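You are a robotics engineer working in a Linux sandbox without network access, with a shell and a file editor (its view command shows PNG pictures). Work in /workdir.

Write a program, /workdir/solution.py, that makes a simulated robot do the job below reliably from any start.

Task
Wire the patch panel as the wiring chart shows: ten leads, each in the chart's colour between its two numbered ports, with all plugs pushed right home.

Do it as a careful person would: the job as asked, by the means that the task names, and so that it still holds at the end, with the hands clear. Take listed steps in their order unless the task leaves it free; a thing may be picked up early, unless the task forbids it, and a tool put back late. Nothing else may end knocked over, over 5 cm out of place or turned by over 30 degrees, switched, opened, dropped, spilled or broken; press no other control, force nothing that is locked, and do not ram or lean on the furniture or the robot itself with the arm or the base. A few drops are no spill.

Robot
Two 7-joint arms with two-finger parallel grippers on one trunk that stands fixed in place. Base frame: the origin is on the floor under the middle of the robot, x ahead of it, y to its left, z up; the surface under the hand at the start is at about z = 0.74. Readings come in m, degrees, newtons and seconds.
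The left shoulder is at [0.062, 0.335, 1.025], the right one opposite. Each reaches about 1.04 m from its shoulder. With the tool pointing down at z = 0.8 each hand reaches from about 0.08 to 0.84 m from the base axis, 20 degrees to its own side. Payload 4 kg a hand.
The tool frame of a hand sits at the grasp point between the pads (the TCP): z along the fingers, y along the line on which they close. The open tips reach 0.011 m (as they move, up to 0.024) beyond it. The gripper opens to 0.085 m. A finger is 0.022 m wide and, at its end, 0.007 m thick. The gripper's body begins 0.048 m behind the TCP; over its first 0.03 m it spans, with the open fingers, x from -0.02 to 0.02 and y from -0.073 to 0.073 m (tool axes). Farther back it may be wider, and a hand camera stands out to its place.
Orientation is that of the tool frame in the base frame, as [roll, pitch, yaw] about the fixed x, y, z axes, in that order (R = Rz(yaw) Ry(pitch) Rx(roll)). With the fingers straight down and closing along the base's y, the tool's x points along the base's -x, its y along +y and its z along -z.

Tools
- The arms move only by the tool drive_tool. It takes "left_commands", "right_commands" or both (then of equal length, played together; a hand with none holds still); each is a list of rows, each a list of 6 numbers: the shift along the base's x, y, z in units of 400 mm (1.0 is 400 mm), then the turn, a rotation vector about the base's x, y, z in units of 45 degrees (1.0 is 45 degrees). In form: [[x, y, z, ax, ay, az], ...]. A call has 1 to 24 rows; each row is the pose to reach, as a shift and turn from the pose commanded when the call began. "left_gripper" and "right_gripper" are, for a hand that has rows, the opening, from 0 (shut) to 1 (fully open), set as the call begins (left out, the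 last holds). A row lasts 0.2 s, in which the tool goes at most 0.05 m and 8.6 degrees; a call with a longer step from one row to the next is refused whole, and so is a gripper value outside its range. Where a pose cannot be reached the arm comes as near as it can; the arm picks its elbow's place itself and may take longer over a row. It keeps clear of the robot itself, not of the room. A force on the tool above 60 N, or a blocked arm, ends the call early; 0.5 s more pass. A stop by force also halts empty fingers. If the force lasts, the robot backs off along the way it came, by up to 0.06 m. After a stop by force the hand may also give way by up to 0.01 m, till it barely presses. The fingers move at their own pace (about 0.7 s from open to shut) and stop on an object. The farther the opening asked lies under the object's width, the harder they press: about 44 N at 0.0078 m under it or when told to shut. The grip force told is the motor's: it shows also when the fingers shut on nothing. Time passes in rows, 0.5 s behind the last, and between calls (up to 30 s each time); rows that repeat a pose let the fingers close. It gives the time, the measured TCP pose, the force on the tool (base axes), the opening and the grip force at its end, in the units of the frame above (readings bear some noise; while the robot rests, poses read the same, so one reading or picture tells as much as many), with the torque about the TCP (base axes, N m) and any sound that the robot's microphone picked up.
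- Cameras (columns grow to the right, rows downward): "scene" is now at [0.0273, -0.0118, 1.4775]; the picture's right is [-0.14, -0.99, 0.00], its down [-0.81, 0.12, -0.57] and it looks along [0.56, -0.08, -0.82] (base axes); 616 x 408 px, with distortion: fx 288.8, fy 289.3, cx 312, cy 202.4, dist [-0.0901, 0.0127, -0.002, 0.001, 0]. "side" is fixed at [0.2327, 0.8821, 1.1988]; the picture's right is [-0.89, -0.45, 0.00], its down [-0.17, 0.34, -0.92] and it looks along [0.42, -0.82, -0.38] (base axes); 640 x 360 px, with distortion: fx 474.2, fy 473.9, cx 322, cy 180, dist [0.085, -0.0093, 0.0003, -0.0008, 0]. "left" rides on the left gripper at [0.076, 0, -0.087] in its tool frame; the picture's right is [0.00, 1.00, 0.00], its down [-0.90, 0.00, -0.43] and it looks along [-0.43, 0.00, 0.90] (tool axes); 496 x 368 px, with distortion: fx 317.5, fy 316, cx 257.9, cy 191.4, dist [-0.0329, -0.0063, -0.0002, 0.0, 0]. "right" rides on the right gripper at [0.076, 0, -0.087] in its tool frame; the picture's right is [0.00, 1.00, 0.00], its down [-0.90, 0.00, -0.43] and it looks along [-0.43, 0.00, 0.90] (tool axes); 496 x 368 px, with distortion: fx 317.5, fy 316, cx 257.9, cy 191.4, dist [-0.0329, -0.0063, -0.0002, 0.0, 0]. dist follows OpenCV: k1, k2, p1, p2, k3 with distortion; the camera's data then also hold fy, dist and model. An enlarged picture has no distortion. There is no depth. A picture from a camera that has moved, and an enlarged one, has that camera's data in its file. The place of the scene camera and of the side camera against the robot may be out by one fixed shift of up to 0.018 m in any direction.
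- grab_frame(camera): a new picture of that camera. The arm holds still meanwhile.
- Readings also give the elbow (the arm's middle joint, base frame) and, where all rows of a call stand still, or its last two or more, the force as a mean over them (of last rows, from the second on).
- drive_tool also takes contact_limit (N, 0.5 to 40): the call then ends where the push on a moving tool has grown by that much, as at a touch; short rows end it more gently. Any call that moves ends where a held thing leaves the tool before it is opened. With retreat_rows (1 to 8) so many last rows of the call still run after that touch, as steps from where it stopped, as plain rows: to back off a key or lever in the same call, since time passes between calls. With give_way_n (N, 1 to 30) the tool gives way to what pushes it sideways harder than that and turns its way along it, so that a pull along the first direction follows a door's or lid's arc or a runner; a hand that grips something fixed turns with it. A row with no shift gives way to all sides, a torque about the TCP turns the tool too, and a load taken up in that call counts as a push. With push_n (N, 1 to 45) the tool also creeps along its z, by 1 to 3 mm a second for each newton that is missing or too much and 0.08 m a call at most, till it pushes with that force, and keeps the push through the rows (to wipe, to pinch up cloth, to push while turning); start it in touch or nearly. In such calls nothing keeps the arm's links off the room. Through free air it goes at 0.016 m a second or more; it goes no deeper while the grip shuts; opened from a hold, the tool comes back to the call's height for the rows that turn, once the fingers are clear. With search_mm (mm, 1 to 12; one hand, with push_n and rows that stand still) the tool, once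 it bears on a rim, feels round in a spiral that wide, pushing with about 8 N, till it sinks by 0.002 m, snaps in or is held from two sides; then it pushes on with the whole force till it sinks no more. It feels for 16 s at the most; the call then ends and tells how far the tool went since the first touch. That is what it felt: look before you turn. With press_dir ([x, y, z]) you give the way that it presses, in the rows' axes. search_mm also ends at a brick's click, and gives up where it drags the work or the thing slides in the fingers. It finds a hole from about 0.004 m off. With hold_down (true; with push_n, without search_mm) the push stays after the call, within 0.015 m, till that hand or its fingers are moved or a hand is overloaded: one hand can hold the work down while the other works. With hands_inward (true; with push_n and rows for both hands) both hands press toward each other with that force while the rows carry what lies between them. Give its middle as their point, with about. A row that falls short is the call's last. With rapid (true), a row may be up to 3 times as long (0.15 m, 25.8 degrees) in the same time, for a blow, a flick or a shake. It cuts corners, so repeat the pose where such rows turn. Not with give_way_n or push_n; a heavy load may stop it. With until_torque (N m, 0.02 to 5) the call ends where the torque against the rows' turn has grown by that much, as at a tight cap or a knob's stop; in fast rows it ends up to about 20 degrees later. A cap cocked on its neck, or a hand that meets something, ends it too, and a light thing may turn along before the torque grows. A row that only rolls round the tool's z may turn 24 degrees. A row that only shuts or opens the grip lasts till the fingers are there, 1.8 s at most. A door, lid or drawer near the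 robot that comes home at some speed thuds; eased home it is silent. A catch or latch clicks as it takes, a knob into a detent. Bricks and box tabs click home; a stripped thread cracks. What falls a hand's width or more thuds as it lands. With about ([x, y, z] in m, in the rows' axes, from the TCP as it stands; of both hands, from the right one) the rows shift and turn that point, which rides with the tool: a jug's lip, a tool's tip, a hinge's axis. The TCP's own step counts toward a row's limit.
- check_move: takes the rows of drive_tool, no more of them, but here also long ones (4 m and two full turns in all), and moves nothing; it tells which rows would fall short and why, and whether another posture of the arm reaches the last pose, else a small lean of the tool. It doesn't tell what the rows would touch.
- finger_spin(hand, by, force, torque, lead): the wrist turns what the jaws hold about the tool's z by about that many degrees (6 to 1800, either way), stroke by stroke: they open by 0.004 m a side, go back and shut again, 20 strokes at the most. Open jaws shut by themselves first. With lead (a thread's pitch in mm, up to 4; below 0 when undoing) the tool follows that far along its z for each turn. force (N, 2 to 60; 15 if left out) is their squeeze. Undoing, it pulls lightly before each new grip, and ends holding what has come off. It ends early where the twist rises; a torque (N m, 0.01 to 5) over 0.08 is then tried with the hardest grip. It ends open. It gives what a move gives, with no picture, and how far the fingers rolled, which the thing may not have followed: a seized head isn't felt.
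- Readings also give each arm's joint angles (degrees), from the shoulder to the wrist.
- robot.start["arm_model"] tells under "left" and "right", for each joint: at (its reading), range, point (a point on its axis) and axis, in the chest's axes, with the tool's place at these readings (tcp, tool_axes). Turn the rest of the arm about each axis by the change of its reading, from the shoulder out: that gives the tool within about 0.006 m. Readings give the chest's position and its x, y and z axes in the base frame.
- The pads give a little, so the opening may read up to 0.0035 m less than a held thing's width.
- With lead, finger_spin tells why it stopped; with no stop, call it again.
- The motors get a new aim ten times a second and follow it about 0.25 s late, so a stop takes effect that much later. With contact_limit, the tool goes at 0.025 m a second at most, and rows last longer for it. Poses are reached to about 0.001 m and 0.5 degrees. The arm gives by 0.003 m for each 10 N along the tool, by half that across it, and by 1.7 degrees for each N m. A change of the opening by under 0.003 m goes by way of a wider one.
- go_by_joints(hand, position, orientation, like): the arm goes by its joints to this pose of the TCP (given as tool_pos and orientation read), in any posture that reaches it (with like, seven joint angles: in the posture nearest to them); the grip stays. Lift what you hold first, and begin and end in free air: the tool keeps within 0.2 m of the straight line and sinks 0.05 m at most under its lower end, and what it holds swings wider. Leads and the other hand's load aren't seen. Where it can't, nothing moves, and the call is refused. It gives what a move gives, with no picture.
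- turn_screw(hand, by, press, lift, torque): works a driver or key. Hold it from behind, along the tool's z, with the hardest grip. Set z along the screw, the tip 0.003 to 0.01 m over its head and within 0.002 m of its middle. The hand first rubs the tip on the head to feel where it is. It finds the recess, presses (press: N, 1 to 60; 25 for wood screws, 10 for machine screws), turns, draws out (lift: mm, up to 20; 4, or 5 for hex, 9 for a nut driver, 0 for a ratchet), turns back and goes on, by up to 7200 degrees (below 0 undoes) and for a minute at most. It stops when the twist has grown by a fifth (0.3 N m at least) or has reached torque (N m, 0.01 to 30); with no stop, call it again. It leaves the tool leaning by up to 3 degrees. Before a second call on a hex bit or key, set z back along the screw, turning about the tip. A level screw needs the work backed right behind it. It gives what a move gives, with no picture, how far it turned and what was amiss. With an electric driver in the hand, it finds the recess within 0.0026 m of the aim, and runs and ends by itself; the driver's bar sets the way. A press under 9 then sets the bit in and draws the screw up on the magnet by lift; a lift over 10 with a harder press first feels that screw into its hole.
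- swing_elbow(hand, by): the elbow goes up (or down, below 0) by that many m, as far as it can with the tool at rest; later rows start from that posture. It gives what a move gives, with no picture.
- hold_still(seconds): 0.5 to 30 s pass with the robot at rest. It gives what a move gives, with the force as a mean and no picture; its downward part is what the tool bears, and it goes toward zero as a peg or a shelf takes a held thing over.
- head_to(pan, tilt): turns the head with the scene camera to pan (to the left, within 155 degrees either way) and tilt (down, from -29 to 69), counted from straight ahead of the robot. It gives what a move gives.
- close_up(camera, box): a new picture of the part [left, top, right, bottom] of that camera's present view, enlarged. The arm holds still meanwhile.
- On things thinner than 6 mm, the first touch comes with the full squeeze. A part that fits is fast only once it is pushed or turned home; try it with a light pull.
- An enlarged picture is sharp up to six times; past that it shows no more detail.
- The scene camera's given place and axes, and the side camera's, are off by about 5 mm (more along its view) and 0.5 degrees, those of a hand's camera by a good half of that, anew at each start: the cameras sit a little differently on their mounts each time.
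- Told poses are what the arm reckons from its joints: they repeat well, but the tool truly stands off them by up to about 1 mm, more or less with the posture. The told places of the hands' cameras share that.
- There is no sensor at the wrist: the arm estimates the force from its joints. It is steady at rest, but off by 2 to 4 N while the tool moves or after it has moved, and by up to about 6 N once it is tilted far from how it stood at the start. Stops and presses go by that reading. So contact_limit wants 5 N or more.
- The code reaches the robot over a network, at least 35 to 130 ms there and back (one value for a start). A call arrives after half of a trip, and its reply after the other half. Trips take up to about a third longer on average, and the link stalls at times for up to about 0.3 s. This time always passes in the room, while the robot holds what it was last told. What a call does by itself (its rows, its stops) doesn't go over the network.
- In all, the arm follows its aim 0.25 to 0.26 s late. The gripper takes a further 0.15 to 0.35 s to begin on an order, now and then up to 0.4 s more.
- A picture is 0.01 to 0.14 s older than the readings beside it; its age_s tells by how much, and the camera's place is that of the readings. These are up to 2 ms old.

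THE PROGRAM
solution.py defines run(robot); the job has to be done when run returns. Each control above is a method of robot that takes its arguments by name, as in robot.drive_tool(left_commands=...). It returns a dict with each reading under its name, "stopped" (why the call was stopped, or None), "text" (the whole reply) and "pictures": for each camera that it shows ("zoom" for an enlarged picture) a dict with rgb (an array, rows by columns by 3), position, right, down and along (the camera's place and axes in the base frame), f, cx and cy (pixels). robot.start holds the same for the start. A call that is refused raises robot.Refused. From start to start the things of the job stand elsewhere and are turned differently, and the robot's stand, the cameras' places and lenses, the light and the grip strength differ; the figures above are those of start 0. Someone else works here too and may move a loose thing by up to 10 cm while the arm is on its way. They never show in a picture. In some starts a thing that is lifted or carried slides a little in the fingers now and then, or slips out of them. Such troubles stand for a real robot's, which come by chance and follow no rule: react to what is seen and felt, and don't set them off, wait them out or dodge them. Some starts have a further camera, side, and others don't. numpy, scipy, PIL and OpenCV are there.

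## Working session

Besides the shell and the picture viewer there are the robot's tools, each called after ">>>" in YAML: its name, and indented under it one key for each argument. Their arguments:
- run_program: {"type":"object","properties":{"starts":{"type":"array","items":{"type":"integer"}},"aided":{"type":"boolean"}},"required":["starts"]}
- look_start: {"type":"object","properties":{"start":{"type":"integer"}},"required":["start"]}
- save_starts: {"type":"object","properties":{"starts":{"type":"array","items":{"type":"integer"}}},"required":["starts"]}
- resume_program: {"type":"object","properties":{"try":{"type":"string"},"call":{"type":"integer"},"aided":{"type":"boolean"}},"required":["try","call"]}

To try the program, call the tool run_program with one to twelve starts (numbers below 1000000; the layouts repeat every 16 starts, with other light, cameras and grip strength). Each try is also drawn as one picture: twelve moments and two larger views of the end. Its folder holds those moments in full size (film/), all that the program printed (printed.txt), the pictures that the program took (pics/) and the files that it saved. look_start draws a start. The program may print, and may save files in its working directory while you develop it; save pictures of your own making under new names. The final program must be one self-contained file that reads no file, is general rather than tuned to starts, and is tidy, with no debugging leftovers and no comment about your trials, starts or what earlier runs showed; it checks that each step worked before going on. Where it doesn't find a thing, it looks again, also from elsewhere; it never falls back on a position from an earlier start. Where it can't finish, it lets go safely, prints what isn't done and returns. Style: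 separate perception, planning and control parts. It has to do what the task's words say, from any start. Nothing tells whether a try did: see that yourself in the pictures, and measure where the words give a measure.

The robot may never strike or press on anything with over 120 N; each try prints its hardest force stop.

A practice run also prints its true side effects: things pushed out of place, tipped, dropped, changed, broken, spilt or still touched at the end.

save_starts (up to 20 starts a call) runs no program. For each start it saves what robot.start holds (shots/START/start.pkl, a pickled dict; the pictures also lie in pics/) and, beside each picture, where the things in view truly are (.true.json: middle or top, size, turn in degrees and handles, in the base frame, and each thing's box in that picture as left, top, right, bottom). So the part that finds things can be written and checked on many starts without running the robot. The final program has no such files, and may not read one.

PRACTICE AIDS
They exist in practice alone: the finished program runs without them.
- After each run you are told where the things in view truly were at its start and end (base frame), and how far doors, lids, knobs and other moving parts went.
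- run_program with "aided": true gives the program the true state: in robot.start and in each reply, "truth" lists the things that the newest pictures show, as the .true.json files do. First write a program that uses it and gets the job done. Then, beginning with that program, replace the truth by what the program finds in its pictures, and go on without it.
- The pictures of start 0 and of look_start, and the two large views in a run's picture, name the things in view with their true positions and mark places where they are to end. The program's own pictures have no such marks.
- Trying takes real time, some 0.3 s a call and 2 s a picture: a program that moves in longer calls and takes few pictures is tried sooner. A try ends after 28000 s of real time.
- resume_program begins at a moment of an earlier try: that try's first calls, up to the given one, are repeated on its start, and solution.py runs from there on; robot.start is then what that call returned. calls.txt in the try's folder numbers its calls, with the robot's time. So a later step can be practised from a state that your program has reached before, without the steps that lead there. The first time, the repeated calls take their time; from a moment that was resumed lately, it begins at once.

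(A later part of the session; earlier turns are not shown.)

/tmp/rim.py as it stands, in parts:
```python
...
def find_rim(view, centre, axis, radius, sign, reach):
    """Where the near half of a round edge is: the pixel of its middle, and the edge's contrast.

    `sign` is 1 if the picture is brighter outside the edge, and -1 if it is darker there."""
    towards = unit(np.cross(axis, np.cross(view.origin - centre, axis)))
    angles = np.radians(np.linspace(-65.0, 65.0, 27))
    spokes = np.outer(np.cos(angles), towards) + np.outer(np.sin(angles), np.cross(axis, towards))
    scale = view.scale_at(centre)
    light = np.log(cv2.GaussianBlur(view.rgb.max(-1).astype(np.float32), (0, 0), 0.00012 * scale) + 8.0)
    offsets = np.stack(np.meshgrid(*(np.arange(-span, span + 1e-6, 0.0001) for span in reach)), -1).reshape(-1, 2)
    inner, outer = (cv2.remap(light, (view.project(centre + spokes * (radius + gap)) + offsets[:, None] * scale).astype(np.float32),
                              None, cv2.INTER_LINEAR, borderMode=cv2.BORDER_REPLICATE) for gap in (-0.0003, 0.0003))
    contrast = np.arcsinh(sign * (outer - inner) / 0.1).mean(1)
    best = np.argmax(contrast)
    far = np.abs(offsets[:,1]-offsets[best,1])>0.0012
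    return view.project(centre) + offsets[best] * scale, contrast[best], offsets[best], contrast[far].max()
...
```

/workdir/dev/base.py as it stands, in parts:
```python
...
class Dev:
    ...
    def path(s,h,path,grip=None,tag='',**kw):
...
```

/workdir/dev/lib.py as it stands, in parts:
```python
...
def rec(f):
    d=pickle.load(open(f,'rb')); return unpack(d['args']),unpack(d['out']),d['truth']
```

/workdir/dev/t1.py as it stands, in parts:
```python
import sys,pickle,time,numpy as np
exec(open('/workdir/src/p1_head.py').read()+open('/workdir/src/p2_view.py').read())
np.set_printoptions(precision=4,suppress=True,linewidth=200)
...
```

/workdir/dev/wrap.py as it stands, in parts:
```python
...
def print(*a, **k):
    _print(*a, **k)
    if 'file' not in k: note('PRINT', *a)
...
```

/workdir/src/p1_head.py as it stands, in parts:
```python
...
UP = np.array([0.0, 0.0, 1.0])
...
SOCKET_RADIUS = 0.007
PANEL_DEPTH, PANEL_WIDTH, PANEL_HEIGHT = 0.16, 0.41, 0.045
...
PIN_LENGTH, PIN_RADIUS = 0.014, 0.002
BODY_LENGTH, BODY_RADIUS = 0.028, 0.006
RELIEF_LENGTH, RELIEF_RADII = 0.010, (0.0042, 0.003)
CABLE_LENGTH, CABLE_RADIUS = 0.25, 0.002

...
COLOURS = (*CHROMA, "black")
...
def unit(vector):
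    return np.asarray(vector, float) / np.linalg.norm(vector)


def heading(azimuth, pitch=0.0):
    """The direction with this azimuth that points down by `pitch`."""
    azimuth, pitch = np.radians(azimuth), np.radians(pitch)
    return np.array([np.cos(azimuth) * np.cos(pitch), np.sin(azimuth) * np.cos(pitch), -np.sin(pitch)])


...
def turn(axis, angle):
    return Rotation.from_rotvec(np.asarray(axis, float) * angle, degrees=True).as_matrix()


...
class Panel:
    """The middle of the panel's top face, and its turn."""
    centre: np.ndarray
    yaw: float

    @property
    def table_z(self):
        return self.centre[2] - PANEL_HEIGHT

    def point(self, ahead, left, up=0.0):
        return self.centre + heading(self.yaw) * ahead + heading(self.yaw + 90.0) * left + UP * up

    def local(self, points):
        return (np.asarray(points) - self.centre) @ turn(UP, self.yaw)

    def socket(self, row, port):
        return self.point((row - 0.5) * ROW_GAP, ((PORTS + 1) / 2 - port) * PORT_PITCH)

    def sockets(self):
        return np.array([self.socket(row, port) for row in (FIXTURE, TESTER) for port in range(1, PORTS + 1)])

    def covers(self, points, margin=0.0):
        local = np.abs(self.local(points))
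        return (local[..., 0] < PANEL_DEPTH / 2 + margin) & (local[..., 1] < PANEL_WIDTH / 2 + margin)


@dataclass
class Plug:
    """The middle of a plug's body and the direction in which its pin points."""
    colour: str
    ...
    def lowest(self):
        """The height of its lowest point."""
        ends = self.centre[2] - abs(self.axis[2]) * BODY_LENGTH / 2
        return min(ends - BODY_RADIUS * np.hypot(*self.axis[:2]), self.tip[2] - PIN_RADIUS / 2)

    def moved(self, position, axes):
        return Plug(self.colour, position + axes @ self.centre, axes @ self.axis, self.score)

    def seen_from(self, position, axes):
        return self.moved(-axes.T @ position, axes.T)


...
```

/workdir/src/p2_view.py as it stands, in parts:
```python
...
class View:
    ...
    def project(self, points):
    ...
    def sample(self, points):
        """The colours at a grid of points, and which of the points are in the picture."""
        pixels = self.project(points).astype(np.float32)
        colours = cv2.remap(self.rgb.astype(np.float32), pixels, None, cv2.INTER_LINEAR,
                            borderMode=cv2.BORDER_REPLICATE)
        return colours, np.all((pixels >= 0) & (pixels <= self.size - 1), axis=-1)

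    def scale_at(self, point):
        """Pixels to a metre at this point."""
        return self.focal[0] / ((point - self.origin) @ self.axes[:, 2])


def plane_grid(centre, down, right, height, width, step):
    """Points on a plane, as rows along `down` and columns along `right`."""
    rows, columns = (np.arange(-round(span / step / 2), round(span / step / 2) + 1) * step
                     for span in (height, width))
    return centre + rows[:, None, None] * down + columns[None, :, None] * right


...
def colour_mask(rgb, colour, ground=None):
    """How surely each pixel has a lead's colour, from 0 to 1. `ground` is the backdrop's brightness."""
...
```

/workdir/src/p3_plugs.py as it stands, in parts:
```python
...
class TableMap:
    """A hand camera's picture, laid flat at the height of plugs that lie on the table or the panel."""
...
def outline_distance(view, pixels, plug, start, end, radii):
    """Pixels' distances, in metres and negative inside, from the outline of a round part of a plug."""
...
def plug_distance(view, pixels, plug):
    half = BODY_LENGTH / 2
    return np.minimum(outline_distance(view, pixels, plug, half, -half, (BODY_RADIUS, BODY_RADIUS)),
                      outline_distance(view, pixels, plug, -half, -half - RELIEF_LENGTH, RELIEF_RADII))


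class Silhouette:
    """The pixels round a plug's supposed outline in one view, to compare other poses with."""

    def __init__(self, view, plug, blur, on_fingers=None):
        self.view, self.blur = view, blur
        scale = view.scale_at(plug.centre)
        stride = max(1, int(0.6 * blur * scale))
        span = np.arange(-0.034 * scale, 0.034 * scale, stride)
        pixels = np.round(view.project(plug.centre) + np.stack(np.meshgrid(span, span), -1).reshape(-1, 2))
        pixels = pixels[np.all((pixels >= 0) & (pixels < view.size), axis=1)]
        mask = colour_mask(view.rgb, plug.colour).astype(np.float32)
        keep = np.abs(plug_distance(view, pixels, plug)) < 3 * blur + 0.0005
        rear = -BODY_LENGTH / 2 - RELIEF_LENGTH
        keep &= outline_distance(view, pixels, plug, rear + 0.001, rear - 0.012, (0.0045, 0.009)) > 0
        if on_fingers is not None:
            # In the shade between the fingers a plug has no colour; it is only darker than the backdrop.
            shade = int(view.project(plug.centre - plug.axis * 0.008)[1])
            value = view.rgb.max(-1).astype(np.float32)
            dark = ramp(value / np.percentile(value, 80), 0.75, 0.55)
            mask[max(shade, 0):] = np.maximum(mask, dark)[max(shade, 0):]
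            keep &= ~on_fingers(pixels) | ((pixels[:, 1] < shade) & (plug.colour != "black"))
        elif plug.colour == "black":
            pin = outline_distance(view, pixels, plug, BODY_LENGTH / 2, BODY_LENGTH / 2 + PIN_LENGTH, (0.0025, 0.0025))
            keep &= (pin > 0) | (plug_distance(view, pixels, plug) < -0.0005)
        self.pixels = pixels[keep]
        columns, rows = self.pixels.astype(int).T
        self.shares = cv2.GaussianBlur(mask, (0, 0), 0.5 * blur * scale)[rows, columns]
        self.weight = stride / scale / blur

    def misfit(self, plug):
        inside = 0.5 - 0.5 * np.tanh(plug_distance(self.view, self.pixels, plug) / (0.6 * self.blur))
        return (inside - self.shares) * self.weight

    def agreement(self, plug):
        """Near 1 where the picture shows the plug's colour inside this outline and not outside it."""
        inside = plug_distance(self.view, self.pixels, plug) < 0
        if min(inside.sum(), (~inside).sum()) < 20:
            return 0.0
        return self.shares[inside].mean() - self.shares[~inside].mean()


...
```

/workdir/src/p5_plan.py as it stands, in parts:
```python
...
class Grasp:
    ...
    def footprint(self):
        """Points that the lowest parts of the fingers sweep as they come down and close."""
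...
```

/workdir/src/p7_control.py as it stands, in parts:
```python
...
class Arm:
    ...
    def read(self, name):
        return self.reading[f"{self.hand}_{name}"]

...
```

```bash
cd /workdir && sed -i 's/view.rgb.max(-1).astype/(view.rgb.min(-1) if sign > 0 else view.rgb.max(-1)).astype/' /tmp/rim.py && python3 /tmp/rim.py | awk '{print $1,$2,$3,$5,$6,$8,$NF}' | grep -e yellow -e red -e blue | paste - - 
cat > /tmp/seat.py <<'E'
__name__='x'
exec(open('/tmp/rim.py').read())
for s in (0,3,11,12):
    for f in sorted(glob.glob(f'runs/012_start{s}/*seated*.pkl')):
        (v,e),o,tr=rec(f); sock=e.face
        a=find_rim(v,sock,-UP,SOCKET_RADIUS,1,(0.003,0.003))
        ray=v.axes@np.r_[(a[0]-v.middle)/v.focal,1]; foot=v.origin+ray*(sock[2]-v.origin[2])/ray[2]
        b=find_rim(v,foot+UP*BODY_LENGTH,-UP,BODY_RADIUS,-1,(0.002,0.006))
        ray=v.axes@np.r_[(b[0]-v.middle)/v.focal,1]; t=((foot-v.origin)[:2]@ray[:2])/(ray[:2]@ray[:2]); h=(v.origin+ray*t-foot)[2]-BODY_LENGTH
        c=[np.array(t['centre']) for t in tr or [] if t['name']==e.colour+' plug']; c=[x for x in c if np.linalg.norm(x-e.centre)<0.015]
        print(s,os.path.basename(f)[:4],f'{e.colour:6s} disc {a[1]:.1f}/{a[3]:.1f} rear {b[1]:.1f}/{b[3]:.1f} x {b[2][0]*1e3:4.1f} h {h*1e3:4.1f}', f'T {(c[0][2]-0.797)*1e3:.1f}' if c else '     ')
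E
python3 /tmp/seat.py | paste - -
```

```text
0 0094 red 0.4 -1.3 2.81/0.75 -0.5	0 0115 red 0.4 -0.8 2.33/0.85 0.6
0 0235 blue 1.0 0.5 2.67/0.77 0.2	0 0258 blue 0.7 -0.1 2.08/0.81 0.9
0 0332 yellow 0.4 0.0 2.85/0.85 -0.1	0 0353 yellow 0.5 -0.5 2.62/0.87 0.3
0 0461 yellow -1.1 0.7 2.64/0.78 -0.1	0 0482 yellow -0.5 0.7 2.45/0.65 0.1
0 0508 blue -1.3 2.5 2.55/0.71 0.5	0 0529 blue -0.3 1.1 2.13/0.86 1.6
0 0555 red -0.5 0.0 2.77/0.81 -0.2	0 0576 red -0.1 0.7 2.43/0.72 0.7
3 0095 red 0.0 -0.5 2.77/0.80 -0.2	3 0116 red 0.2 0.0 2.41/0.70 0.6
3 0218 blue 0.0 0.0 2.72/0.77 0.2	3 0239 blue 0.5 -1.2 2.24/0.89 0.9
3 0312 yellow -0.2 -0.3 2.82/0.82 -0.4	3 0333 yellow -0.2 -0.7 2.57/0.84 0.5
3 0438 yellow -0.2 -0.2 2.66/0.78 0.1	3 0491 blue -0.8 1.5 2.69/0.69 1.0
3 0512 blue -0.4 1.2 2.07/0.67 0.5	3 0539 red 0.1 0.4 2.58/0.86 0.1
3 0560 red -0.7 1.0 2.48/0.74 0.8	11 0096 red -0.4 -0.6 2.75/0.73 0.0
11 0117 red 0.1 -0.6 2.50/0.72 0.3	11 0221 blue 0.0 -1.0 2.68/0.79 0.2
11 0242 blue -0.2 0.5 2.18/0.81 -0.2	11 0319 yellow -0.1 -0.8 2.81/0.83 0.1
11 0342 yellow 0.1 -0.2 2.56/0.78 0.1	11 0447 yellow -0.4 1.4 2.79/0.83 0.5
11 0470 yellow -0.3 1.5 2.72/0.73 -0.2	11 0497 blue -0.5 1.2 2.61/0.88 0.5
11 0518 blue -0.2 1.3 2.22/0.81 1.1	11 0545 red -0.1 0.5 2.87/0.88 -0.2
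11 0566 red -0.5 1.0 2.58/0.69 0.5	12 0096 red 0.0 0.0 2.80/0.77 -0.1
12 0117 red 0.1 -0.4 2.46/0.80 0.6	
0 0052 green  disc 2.6/1.0 rear 0.7/0.2 x  0.2 h  1.6      	0 0073 green  disc 2.5/0.8 rear 0.8/0.1 x -0.1 h  1.0      
0 0101 red    disc 2.7/1.2 rear 0.9/0.3 x  0.2 h  3.5 T 3.0	0 0122 red    disc 2.6/1.2 rear 0.9/0.3 x -0.3 h  1.6 T 0.0
0 0148 black  disc 2.7/1.2 rear 0.6/0.1 x  0.8 h  1.3      	0 0169 black  disc 2.5/1.2 rear 0.6/0.2 x  0.2 h  1.1      
0 0242 blue   disc 2.7/1.0 rear 0.7/0.2 x -0.1 h  1.0 T 0.0	0 0265 blue   disc 2.5/0.7 rear 1.0/0.3 x -0.1 h  0.8 T 0.0
0 0292 green  disc 2.6/1.1 rear 0.7/0.2 x -0.2 h  1.2 T 0.0	0 0313 green  disc 2.5/0.7 rear 0.8/0.2 x -0.5 h  1.1 T 0.0
0 0339 yellow disc 2.7/1.3 rear 0.7/0.3 x -0.3 h  0.9      	0 0360 yellow disc 2.5/1.5 rear 0.8/0.3 x -0.4 h  0.8      
0 0389 black  disc 2.6/0.9 rear 0.7/0.3 x -0.5 h  0.1 T 1.0	0 0411 black  disc 2.5/1.1 rear 0.6/0.1 x -0.5 h  0.7 T 0.0
0 0468 yellow disc 2.6/1.2 rear 0.8/0.3 x  0.1 h  1.4 T 0.0	0 0489 yellow disc 2.5/1.4 rear 0.8/0.3 x  0.2 h  1.6 T 0.0
0 0515 blue   disc 2.5/1.1 rear 0.9/0.3 x  0.2 h  1.2      	0 0536 blue   disc 2.4/0.6 rear 0.9/0.4 x -0.4 h  1.1      
0 0562 red    disc 2.6/1.0 rear 0.9/0.3 x  0.1 h  1.8      	0 0583 red    disc 2.4/1.0 rear 0.8/0.2 x -0.5 h  1.2      
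3 0053 green  disc 2.7/0.9 rear 0.7/0.1 x  0.1 h  2.1      	3 0074 green  disc 2.6/0.7 rear 0.8/0.1 x  0.0 h  1.5      
3 0102 red    disc 2.7/1.0 rear 0.7/0.3 x  0.0 h  3.0 T 2.0	3 0123 red    disc 2.6/1.1 rear 0.5/0.3 x  0.1 h  1.5 T 0.0
3 0149 black  disc 2.7/1.1 rear 0.6/0.1 x  0.6 h  2.2      	3 0170 black  disc 2.6/1.1 rear 0.7/0.1 x  0.4 h  0.8      
3 0225 blue   disc 2.7/1.0 rear 0.7/0.2 x  0.1 h  1.4 T 0.0	3 0246 blue   disc 2.6/0.9 rear 0.8/0.2 x -0.6 h  2.1 T 0.0
3 0272 green  disc 2.6/0.9 rear 0.7/0.1 x  0.3 h  1.4 T 0.0	3 0293 green  disc 2.6/0.9 rear 0.7/0.2 x -0.1 h  1.8 T 0.0
3 0319 yellow disc 2.6/1.3 rear 0.7/0.3 x  0.0 h  1.2      	3 0340 yellow disc 2.5/1.3 rear 0.7/0.4 x -0.3 h  1.5      
3 0368 black  disc 2.7/0.9 rear 0.6/0.0 x -0.4 h  1.6 T 0.0	3 0389 black  disc 2.6/1.1 rear 0.6/0.1 x -0.3 h  2.6 T 0.0
3 0445 yellow disc 2.7/1.5 rear 0.8/0.2 x -0.1 h  1.6 T 0.0	3 0498 blue   disc 2.7/0.9 rear 0.8/0.3 x  0.0 h  1.3      
3 0519 blue   disc 2.6/0.6 rear 1.0/0.2 x  0.1 h  1.2      	3 0546 red    disc 2.7/0.9 rear 0.8/0.2 x -0.1 h  1.4      
3 0567 red    disc 2.6/0.9 rear 0.8/0.2 x  0.0 h  1.2      	11 0054 green  disc 2.7/0.9 rear 0.7/0.1 x  0.1 h  1.2      
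11 0075 green  disc 2.6/0.7 rear 0.8/0.1 x  0.0 h  1.6      	11 0103 red    disc 2.6/0.8 rear 0.7/0.3 x -0.4 h  1.8 T 0.0
11 0124 red    disc 2.5/1.1 rear 0.7/0.2 x -0.3 h  1.6 T 0.0	11 0151 black  disc 2.6/1.2 rear 0.5/0.0 x  0.8 h  1.7      
11 0172 black  disc 2.4/1.2 rear 0.6/0.1 x  0.0 h  1.1      	11 0228 blue   disc 2.6/1.0 rear 0.7/0.3 x -0.3 h  1.9      
11 0250 blue   disc 2.4/0.9 rear 1.0/0.4 x -0.6 h  6.1      	11 0278 green  disc 2.5/1.0 rear 0.6/0.2 x -0.1 h  1.4 T 0.0
11 0299 green  disc 2.4/0.7 rear 0.7/0.1 x -0.2 h  1.8 T 0.0	11 0327 yellow disc 2.5/1.5 rear 0.7/0.4 x -0.2 h  5.4 T 5.0
11 0349 yellow disc 2.4/1.4 rear 0.7/0.2 x -0.5 h  2.0 T 0.0	11 0377 black  disc 2.7/1.1 rear 0.7/0.1 x -0.4 h  0.3 T 0.0
11 0398 black  disc 2.6/1.1 rear 0.7/0.0 x -0.2 h  2.4 T 0.0	11 0454 yellow disc 2.7/1.3 rear 0.8/0.3 x  0.2 h  1.0      
11 0477 yellow disc 2.6/1.3 rear 0.9/0.2 x  0.4 h  0.9      	11 0504 blue   disc 2.7/1.1 rear 0.9/0.3 x  0.1 h  1.2 T 0.0
11 0525 blue   disc 2.6/0.7 rear 1.0/0.2 x -0.3 h  1.3 T 0.0	11 0552 red    disc 2.7/1.1 rear 0.9/0.3 x  0.0 h  1.2      
11 0573 red    disc 2.5/1.1 rear 0.9/0.2 x  0.0 h  1.0      	12 0054 green  disc 2.6/1.0 rear 0.7/0.2 x  0.1 h  1.8      
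12 0075 green  disc 2.5/0.9 rear 0.8/0.2 x  0.1 h  0.8      	12 0103 red    disc 2.7/0.9 rear 0.8/0.3 x -0.2 h  0.8 T 0.0
12 0124 red    disc 2.6/1.0 rear 0.6/0.3 x -0.2 h  2.0 T 0.0	12 0151 black  disc 2.7/1.1 rear 0.4/0.0 x  0.7 h  1.8      
12 0172 black  disc 2.6/1.1 rear 0.5/0.1 x  0.1 h  2.0      	
```

```bash
cd /workdir && cat > /tmp/seat.py <<'E'
__name__='x'
exec(open('/tmp/rim.py').read())
for s in (0,3,11,12):
    o_=[]
    for f in sorted(glob.glob(f'runs/012_start{s}/*seated*.pkl')):
        (v,e),o,tr=rec(f); sock=e.face
        a=find_rim(v,sock,-UP,SOCKET_RADIUS,1,(0.003,0.003))
        ray=v.axes@np.r_[(a[0]-v.middle)/v.focal,1]; foot=v.origin+ray*(sock[2]-v.origin[2])/ray[2]
        b=find_rim(v,foot+UP*0.003,-UP,BODY_RADIUS,-1,(0.0005,0.003))
        ray=v.axes@np.r_[(b[0]-v.middle)/v.focal,1]; t=((foot-v.origin)[:2]@ray[:2])/(ray[:2]@ray[:2]); h=(v.origin+ray*t-foot)[2]
        c=[np.array(t['centre']) for t in tr or [] if t['name']==e.colour+' plug']; c=[x for x in c if np.linalg.norm(x-e.centre)<0.015]
        o_.append(f'{e.colour[:3]} {b[1]:.1f} h{h*1e3:.1f}'+(f' T{(c[0][2]-0.797)*1e3:.0f}' if c else ''))
    print(s,' | '.join(o_))
E
python3 /tmp/seat.py
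```

```text
0 gre 2.3 h1.4 | gre 2.3 h1.0 | red 2.9 h3.6 T3 | red 2.6 h1.3 T0 | bla 0.3 h2.6 | bla 0.4 h2.3 | blu 2.5 h1.3 T0 | blu 2.4 h1.0 T0 | gre 2.4 h1.1 T0 | gre 2.4 h1.2 T0 | yel 2.9 h1.1 | yel 2.8 h1.1 | bla 0.6 h1.7 T1 | bla 0.4 h1.9 T0 | yel 2.7 h1.2 T0 | yel 2.8 h1.2 T0 | blu 2.4 h1.1 | blu 2.4 h1.2 | red 2.5 h1.4 | red 2.5 h1.2
3 gre 2.4 h1.6 | gre 2.4 h1.3 | red 2.9 h3.4 T2 | red 2.7 h1.3 T0 | bla 0.7 h2.6 | bla 0.5 h2.3 | blu 2.6 h1.5 T0 | blu 2.5 h1.5 T0 | gre 2.5 h1.2 T0 | gre 2.5 h1.3 T0 | yel 2.9 h1.2 | yel 2.9 h1.3 | bla 0.7 h2.0 T0 | bla 0.9 h2.2 T0 | yel 2.9 h1.4 T0 | blu 2.6 h1.3 | blu 2.5 h1.4 | red 2.6 h1.2 | red 2.7 h1.3
11 gre 2.5 h1.5 | gre 2.5 h1.3 | red 2.6 h1.5 T0 | red 2.6 h1.2 T0 | bla 0.6 h2.6 | bla 0.5 h2.0 | blu 2.5 h1.6 | blu 2.6 h5.7 | gre 2.4 h1.2 T0 | gre 2.4 h1.4 T0 | yel 3.0 h5.5 T5 | yel 2.8 h1.4 T0 | bla 0.4 h2.2 T0 | bla 1.0 h2.2 T0 | yel 2.9 h1.3 | yel 2.9 h1.3 | blu 2.6 h1.2 T0 | blu 2.5 h1.3 T0 | red 2.6 h1.3 | red 2.6 h1.1
12 gre 2.3 h1.6 | gre 2.3 h1.0 | red 2.7 h1.2 T0 | red 2.7 h1.5 T0 | bla 0.9 h2.2 | bla 0.8 h2.1
```

```bash
cd /workdir && cp -r src /tmp/src_v1 && python3 - <<'E'
import re
def sub(path, old, new, count=1):
    s=open(path).read(); assert s.count(old)>=1,(path,old[:60]); open(path,'w').write(s.replace(old,new,count))
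def cut(path, start, end, new):
    s=open(path).read(); i=s.index(start); j=s.index(end,i) if end else len(s); open(path,'w').write(s[:i]+new+s[j:])
p='src/p1_head.py'
sub(p,"BODY_LENGTH, BODY_RADIUS = 0.028, 0.006\n","BODY_LENGTH, BODY_RADIUS, RIM_RADIUS = 0.028, 0.006, 0.0054\n")
sub(p,"CABLE_LENGTH, CABLE_RADIUS = 0.25, 0.002","CABLE_LENGTH = 0.25")
sub(p,'''    @property
    def tip(self):''','''    @property
    def rear(self):
        return self.centre - self.axis * BODY_LENGTH / 2

    @property
    def tip(self):''')
sub(p,'''    def covers(self, points, margin=0.0):
        local = np.abs(self.local(points))
        return (local[..., 0] < PANEL_DEPTH / 2 + margin) & (local[..., 1] < PANEL_WIDTH / 2 + margin)
''','''    def covers(self, points, margin=0.0):
        local = np.abs(self.local(points))
        return (local[..., 0] < PANEL_DEPTH / 2 + margin) & (local[..., 1] < PANEL_WIDTH / 2 + margin)

    def ground_z(self, point):
        """The height of the surface under a point."""
        return self.centre[2] if self.covers(point) else self.table_z
''')
p='src/p2_view.py'
sub(p,'''    def scale_at(self, point):''','''    def ray(self, pixel):
        """The direction of a pixel of an enlarged picture, which has no distortion."""
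        return self.axes @ np.append((pixel - self.middle) / self.focal, 1.0)

    def scale_at(self, point):''')
p='src/p3_plugs.py'
cut(p,'class Silhouette:',None,'''class Silhouette:
    """The pixels round a plug's supposed outline in one view, to compare other poses with."""

    def __init__(self, view, plug, blur):
        self.view, self.blur = view, blur
        scale = view.scale_at(plug.centre)
        stride = max(1, int(0.6 * blur * scale))
        span = np.arange(-0.034 * scale, 0.034 * scale, stride)
        pixels = np.round(view.project(plug.centre) + np.stack(np.meshgrid(span, span), -1).reshape(-1, 2))
        pixels = pixels[np.all((pixels >= 0) & (pixels < view.size), axis=1)]
        half = BODY_LENGTH / 2
        cable = -half - RELIEF_LENGTH
        keep = np.abs(plug_distance(view, pixels, plug)) < 3 * blur + 0.0005
        keep &= outline_distance(view, pixels, plug, cable + 0.001, cable - 0.012, (0.0045, 0.009)) > 0
        if plug.colour == "black":
            pin = outline_distance(view, pixels, plug, half, half + PIN_LENGTH, (0.0025, 0.0025))
            keep &= (pin > 0) | (plug_distance(view, pixels, plug) < -0.0005)
        self.pixels = pixels[keep]
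        columns, rows = self.pixels.astype(int).T
        mask = colour_mask(view.rgb, plug.colour).astype(np.float32)
        self.shares = cv2.GaussianBlur(mask, (0, 0), 0.5 * blur * scale)[rows, columns]
        self.weight = stride / scale / blur

    def misfit(self, plug):
        inside = 0.5 - 0.5 * np.tanh(plug_distance(self.view, self.pixels, plug) / (0.6 * self.blur))
        return (inside - self.shares) * self.weight

    def agreement(self, plug):
        """Near 1 where the picture shows the plug's colour inside this outline and not outside it."""
        inside = plug_distance(self.view, self.pixels, plug) < 0
        if min(inside.sum(), (~inside).sum()) < 20:
            return 0.0
        return self.shares[inside].mean() - self.shares[~inside].mean()


def fit_plug(views, guess, panel):
    """The plug near `guess` whose outline best matches the views, searched from coarse to fine."""
    scales = np.array([0.001, 0.001, 0.001, 3.0, 3.0])

    def misfit(steps, start, shapes):
        x = start + (steps - 1.0) * scales
        plug = Plug(guess.colour, x[:3], heading(x[3], x[4]))
        gap = (plug.lowest() - panel.ground_z(start[:3])) / 0.001
        resting = [1.5 * gap if gap < 0 else 0.5 * np.arcsinh(3 * gap), x[4] / 200.0]
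        return np.concatenate([shape.misfit(plug) for shape in shapes] + [resting])

    plug = guess
    for blur in (0.003, 0.0015, 0.0007, 0.0005):
        start = np.r_[plug.centre, plug.azimuth, plug.pitch]
        shapes = [Silhouette(view, plug, blur) for view in views]
        steps = least_squares(misfit, np.ones(5), diff_step=0.02, max_nfev=15, args=(start, shapes)).x
        x = start + (steps - 1.0) * scales
        plug = Plug(guess.colour, x[:3], heading(x[3], x[4]))
    plug.score = min(Silhouette(view, plug, 0.0005).agreement(plug) for view in views)
    return plug


def nearest_plug(view, panel, guess):
    """The plug in a view that is most like `guess`, laid on the surface under it; None if there is none."""
    plugs = TableMap(view, panel, guess.centre, (0.16, 0.16), panel.covers(guess.centre)).plugs(guess.colour)
    return min(plugs, key=lambda plug: np.linalg.norm(plug.centre - guess.centre) - 0.01 * plug.axis @ guess.axis,
               default=None)


def measure_lying_plug(views, guess, panel):
    """A plug's pose from two views, given the place where the first shows it on its surface.

    It may lie flat, stand on its pin with the cable holding its rear up, or hang by the cable."""
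    back = views[0].origin - guess.centre
    starts = [(0.0, 0.0), (0.009, 25.0)]
    other = nearest_plug(views[1], panel, guess)
    if other is not None:
        rays = np.column_stack([back / back[2], other.centre - views[1].origin])
        rise = np.linalg.lstsq(rays, other.centre - guess.centre, rcond=None)[0][0]
        starts += [(np.clip(rise, -0.05, 0.06), pitch) for pitch in (10.0, 45.0)]
    fits = []
    for rise, pitch in starts:
        start = Plug(guess.colour, guess.centre + back * rise / back[2], heading(guess.azimuth, pitch))
        fits.append(fit_plug(views, start, panel))
        if fits[-1].score > 0.8:
            break
    return max(fits, key=lambda plug: plug.score)


def obstructed(views, grasp):
    """Whether a cable or another plug lies where the fingers would come down."""
    points = grasp.footprint()
    blocked = np.ones(len(points), bool)
    for view in views:
        rgb = view.sample(points[None])[0]
        ground = np.percentile(view.rgb.max(-1), 70)
        clutter = np.max([colour_mask(rgb, colour, ground)[0] for colour in COLOURS], axis=0) > 0.6
        blocked &= clutter & (plug_distance(view, view.project(points), grasp.plug) > 0.0015)
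    return blocked.sum() > 4


def find_rim(view, centre, axis, radius, dark_inside, reach):
    """Finds the near side of a round edge, up to `reach` sideways and up or down from where it is expected.

    Returns the pixel of the circle's middle, and the edge's contrast."""
    towards = unit(np.cross(axis, np.cross(view.origin - centre, axis)))
    angles = np.radians(np.linspace(-65.0, 65.0, 27))
    spokes = np.outer(np.cos(angles), towards) + np.outer(np.sin(angles), np.cross(axis, towards))
    scale = view.scale_at(centre)
    value = view.rgb.min(-1) if dark_inside else view.rgb.max(-1)
    light = np.log(cv2.GaussianBlur(value.astype(np.float32), (0, 0), 0.00012 * scale) + 8.0)
    shifts = np.stack(np.meshgrid(*(np.arange(-span, span, 0.0001) for span in reach)), -1).reshape(-1, 1, 2) * scale
    inner, outer = (cv2.remap(light, (view.project(centre + spokes * (radius + gap)) + shifts).astype(np.float32),
                              None, cv2.INTER_LINEAR, borderMode=cv2.BORDER_REPLICATE) for gap in (-0.0003, 0.0003))
    contrast = np.arcsinh((outer - inner if dark_inside else inner - outer) / 0.1).mean(1)
    return view.project(centre) + shifts[contrast.argmax(), 0], contrast.max()


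def measure_held_plug(view, pose, expected):
    """The pose in the tool frame of the plug between the fingers, which may have slid from `expected`.

    Its front end is dark against the panel and its rear rim catches the light. The score is the
    contrast of the clearer of the two."""
    def build(x):
        return Plug(expected.colour, expected.centre + x[:3], turn([0, 1, 0], x[3]) @ expected.axis).moved(*pose)

    def misfit(x, pixels, weights):
        errors = (view.project([build(x).face, build(x).rear]) - pixels) * weights[:, None]
        return np.r_[errors.ravel(), x[:3] / 0.004, x[3] / 8.0]

    x = np.zeros(4)
    for reach in (0.009, 0.003):
        plug = build(x)
        rims = [find_rim(view, end, plug.axis, RIM_RADIUS, dark, (0.002, reach))
                for end, dark in ((plug.face, True), (plug.rear, False))]
        pixels, contrasts = (np.array(column) for column in zip(*rims))
        x = least_squares(misfit, x, x_scale=[0.001, 0.001, 0.001, 1.0], args=(pixels, 0.5 * (contrasts > 1.2))).x
    held = build(x).seen_from(*pose)
    held.score = contrasts.max()
    return held


def seating_gap(view, colour, socket):
    """How far the plug in a socket stands above its seat; None if no plug of this colour stands there."""
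    pixel, contrast = find_rim(view, socket, -UP, SOCKET_RADIUS, True, (0.003, 0.003))
    foot = view.origin + view.ray(pixel) * (socket - view.origin)[2] / view.ray(pixel)[2] if contrast > 1.5 else socket
    body = plane_grid(foot + UP * 0.022, -UP, view.axes[:, 0], 0.012, 0.006, 0.0005)
    if colour_mask(view.sample(body)[0], colour, np.percentile(view.rgb.max(-1), 70)).mean() < 0.5:
        return None

    def rim_height(expected, reach):
        ray = view.ray(find_rim(view, foot + UP * expected, -UP, RIM_RADIUS, False, reach)[0])
        return (view.origin + ray * ((foot - view.origin)[:2] @ ray[:2]) / (ray[:2] @ ray[:2]) - foot)[2]

    gap = rim_height(BODY_LENGTH + 0.005, (0.002, 0.005)) - BODY_LENGTH
    # The lower edge tells more exactly, but a black plug's is lost against the socket.
    return gap if colour == "black" or gap > 0.004 else rim_height(0.002, (0.0005, 0.003))

''')
E
cat > /tmp/t.py <<'E'
exec(open('/workdir/dev/lib.py').read())
for s in (0,3,11,12):
    o_=[]
    for f in sorted(glob.glob(f'runs/012_start{s}/*seated*.pkl')):
        (v,e),o,tr=rec(f); g=seating_gap(v,e.colour,e.face)
        wrong=[c for c in COLOURS if c!=e.colour and seating_gap(v,c,e.face) is not None]
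        o_.append(f'{e.colour[:3]} {g*1e3:.1f}'+(str(wrong) if wrong else ''))
    print(s,' | '.join(o_))
for s in (0,3,11,12):
    o_=[]
    for f in sorted(glob.glob(f'runs/012_start{s}/*held*.pkl')):
        (v,pose,e),o,tr=rec(f); r=measure_held_plug(v,pose,e); n=np.cross([0,1,0],e.axis); d=(r.tip-e.tip)*1e3
        o_.append(f'{e.colour[:3]} {r.score:.1f} a{d@e.axis:.1f} n{d@n:.1f} y{d[1]:.1f} r{np.degrees(np.arcsin(r.axis@n)):.1f}')
    print(s,' | '.join(o_))
for s in (0,11):
    o_=[]
    for f in sorted(glob.glob(f'runs/012_start{s}/*lying*.pkl')):
        (vs,g,z),o,tr=rec(f); ck=pickle.load(open(sorted(glob.glob(f'runs/012_start{s}/ck*'))[0],'rb')); P=Panel(*ck['arms']['left']['panel']); P.centre[2]=z+PANEL_HEIGHT
        t=time.time(); r=measure_lying_plug(vs,g,P); o_.append(f'{np.linalg.norm(r.centre-o.centre)*1e3:.1f} {r.pitch-o.pitch:.0f} {r.score:.2f} {time.time()-t:.1f}s')
    print(s,' | '.join(o_))
E
python3 /tmp/t.py
```

```text
0 gre -0.0 | gre -0.2 | red 2.4 | red -0.0 | bla 1.1 | bla 0.4 | blu 0.1 | blu -0.2 | gre -0.3 | gre -0.0 | yel -0.1 | yel -0.1 | bla -0.4 | bla 0.1 | yel -0.0 | yel 0.0 | blu -0.1 | blu 0.2 | red 0.0 | red -0.2
3 gre 0.4 | gre -0.1 | red 2.0 | red 0.1 | bla 1.8 | bla 0.2 | blu 0.1 | blu 0.4 | gre -0.0 | gre 0.1 | yel -0.2 | yel 0.1 | bla 0.9 | bla 1.8 | yel 0.2 | blu -0.1 | blu 0.1 | red -0.2 | red 0.1
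11 gre 0.3 | gre 0.1 | red 0.1 | red -0.2 | bla 1.5 | bla 0.3 | blu 0.2 | blu 5.4 | gre 0.0 | gre -0.1 | yel 4.6 | yel -0.0 | bla -0.2 | bla 1.8 | yel -0.1 | yel -0.1 | blu 0.0 | blu 0.1 | red -0.1 | red -0.1
12 gre 0.2 | gre -0.4 | red -0.2 | red 0.2 | bla 1.4 | bla 1.4
0 gre 2.8 a0.9 n-2.2 y-1.0 r-0.3 | gre 2.6 a0.4 n-2.1 y-0.8 r-2.2 | red 3.0 a-0.0 n0.9 y0.1 r1.1 | red 2.7 a-0.1 n-0.4 y-0.0 r-1.4 | bla 3.1 a0.4 n-0.9 y0.5 r0.0 | bla 2.7 a-0.4 n-1.1 y0.3 r-2.9 | blu 2.9 a0.6 n-1.1 y0.7 r-0.4 | blu 2.4 a0.1 n-1.2 y0.2 r-2.0 | gre 2.9 a-0.2 n0.7 y0.2 r-0.1 | gre 2.6 a0.2 n-1.0 y0.5 r-1.6 | yel 3.1 a0.4 n-0.5 y0.3 r0.2 | yel 2.8 a0.1 n-0.3 y0.2 r-0.7 | bla 3.0 a0.8 n-1.1 y-0.6 r0.7 | bla 2.7 a0.5 n-2.3 y-1.1 r-2.7 | yel 2.9 a0.5 n-1.2 y-0.8 r0.1 | yel 2.7 a0.6 n-1.3 y-0.6 r-0.2 | blu 2.8 a1.1 n-3.0 y-1.2 r-0.8 | blu 2.3 a0.8 n-1.7 y-0.7 r-0.9 | red 3.0 a0.3 n-0.5 y-0.4 r0.5 | red 2.7 a0.5 n-1.7 y-0.4 r-1.6
3 gre 2.9 a0.7 n-1.8 y-0.8 r-0.1 | gre 2.7 a0.8 n-2.0 y-0.4 r-0.8 | red 3.0 a0.2 n-0.0 y-0.1 r0.4 | red 2.6 a0.3 n-1.0 y-0.1 r-1.4 | bla 3.0 a-0.0 n-0.6 y-0.4 r-0.6 | bla 2.7 a-0.0 n-1.0 y-0.5 r-2.0 | blu 2.9 a0.4 n-0.6 y-0.1 r-0.2 | blu 2.5 a0.1 n0.0 y-0.4 r-1.9 | gre 2.9 a0.2 n-0.0 y-0.6 r0.4 | gre 2.5 a0.2 n-0.7 y-0.4 r-1.9 | yel 3.1 a0.3 n-0.1 y-0.3 r0.9 | yel 2.8 a0.2 n0.1 y-0.4 r0.2 | bla 3.0 a0.6 n-1.8 y-0.5 r-0.6 | bla 2.8 a0.3 n-2.1 y-0.1 r-1.9 | yel 2.9 a0.2 n-0.5 y-0.4 r-0.2 | blu 2.8 a0.6 n-2.7 y-0.7 r-2.4 | blu 2.3 a0.7 n-2.0 y-0.2 r-1.1 | red 3.0 a0.4 n-1.0 y-0.1 r-0.2 | red 2.7 a0.5 n-2.0 y-0.6 r-1.7
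11 gre 2.9 a0.7 n-2.3 y-0.6 r-1.5 | gre 2.6 a0.3 n-2.1 y-0.4 r-2.2 | red 2.9 a0.1 n-0.0 y-0.3 r0.2 | red 2.6 a-0.0 n-0.4 y-0.0 r-0.6 | bla 3.0 a-0.4 n0.6 y0.0 r-0.7 | bla 2.7 a-0.2 n-0.3 y0.0 r-1.1 | blu 2.9 a-0.2 n0.2 y-0.1 r-0.2 | blu 2.5 a0.5 n-0.8 y-0.2 r0.7 | gre 2.9 a-0.1 n0.3 y-0.2 r0.2 | gre 2.6 a-0.0 n-0.2 y-0.4 r-0.4 | yel 3.0 a0.0 n-0.1 y0.1 r-0.2 | yel 2.8 a0.2 n-0.5 y0.0 r-0.2 | bla 3.0 a0.7 n-1.2 y-0.4 r0.5 | bla 2.8 a0.5 n-2.2 y-0.5 r-2.2 | yel 3.0 a0.7 n-2.2 y-0.4 r-1.0 | yel 2.8 a1.1 n-1.2 y-0.3 r2.3 | blu 2.8 a0.5 n-2.0 y-0.3 r-1.0 | blu 2.5 a0.6 n-2.4 y-0.3 r-2.2 | red 3.0 a0.7 n-0.9 y-0.2 r0.5 | red 2.8 a0.6 n-1.8 y-0.5 r-1.1
12 gre 2.8 a0.7 n-1.7 y0.8 r0.1 | gre 2.7 a0.6 n-2.1 y1.0 r-0.8 | red 2.9 a0.3 n-0.5 y-0.0 r0.5 | red 2.7 a0.2 n-0.1 y0.1 r0.5 | bla 3.0 a0.2 n0.1 y-0.0 r0.7 | bla 2.7 a-0.3 n-0.9 y0.2 r-2.0
0 0.0 0 0.88 1.0s | 0.0 0 0.87 1.0s | 0.0 -0 0.89 1.0s | 0.0 0 0.88 0.7s | 0.0 -0 0.84 1.1s | 0.0 -0 0.84 1.0s | 0.0 0 0.81 0.8s | 0.0 0 0.78 2.3s | 0.0 -0 0.80 2.8s | 0.0 0 0.81 0.9s | 0.0 0 0.87 0.8s | 0.0 -0 0.87 0.8s | 0.0 0 0.88 0.7s | 0.0 0 0.87 0.8s | 0.0 0 0.72 4.2s | 0.0 -0 0.86 1.1s | 0.0 0 0.88 0.9s | 0.0 0 0.85 0.9s | 0.0 0 0.87 0.7s | 0.0 0 0.81 0.7s | 0.0 -0 0.80 0.9s | 0.0 0 0.89 0.8s | 0.0 0 0.89 0.7s
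11 0.0 0 0.87 0.9s | 0.0 -0 0.86 0.7s | 0.0 0 0.87 0.7s | 0.0 0 0.88 0.7s | 0.0 0 0.77 3.5s | 0.0 0 0.84 1.2s | 0.0 0 0.84 0.8s | 0.0 0 0.86 0.7s | 0.0 0 0.85 0.9s | 0.0 0 0.88 0.6s | 0.0 0 0.86 0.9s | 0.0 0 0.88 0.7s | 0.0 0 0.88 0.7s | 0.0 0 0.76 5.0s | 0.0 0 0.83 1.1s | 0.0 0 0.88 0.7s | 0.0 -0 0.87 0.9s | 0.0 0 0.87 0.9s | 0.0 0 0.82 0.8s | 0.0 -0 0.82 0.8s | 0.0 0 0.89 0.7s | 0.0 0 0.89 0.8s
```

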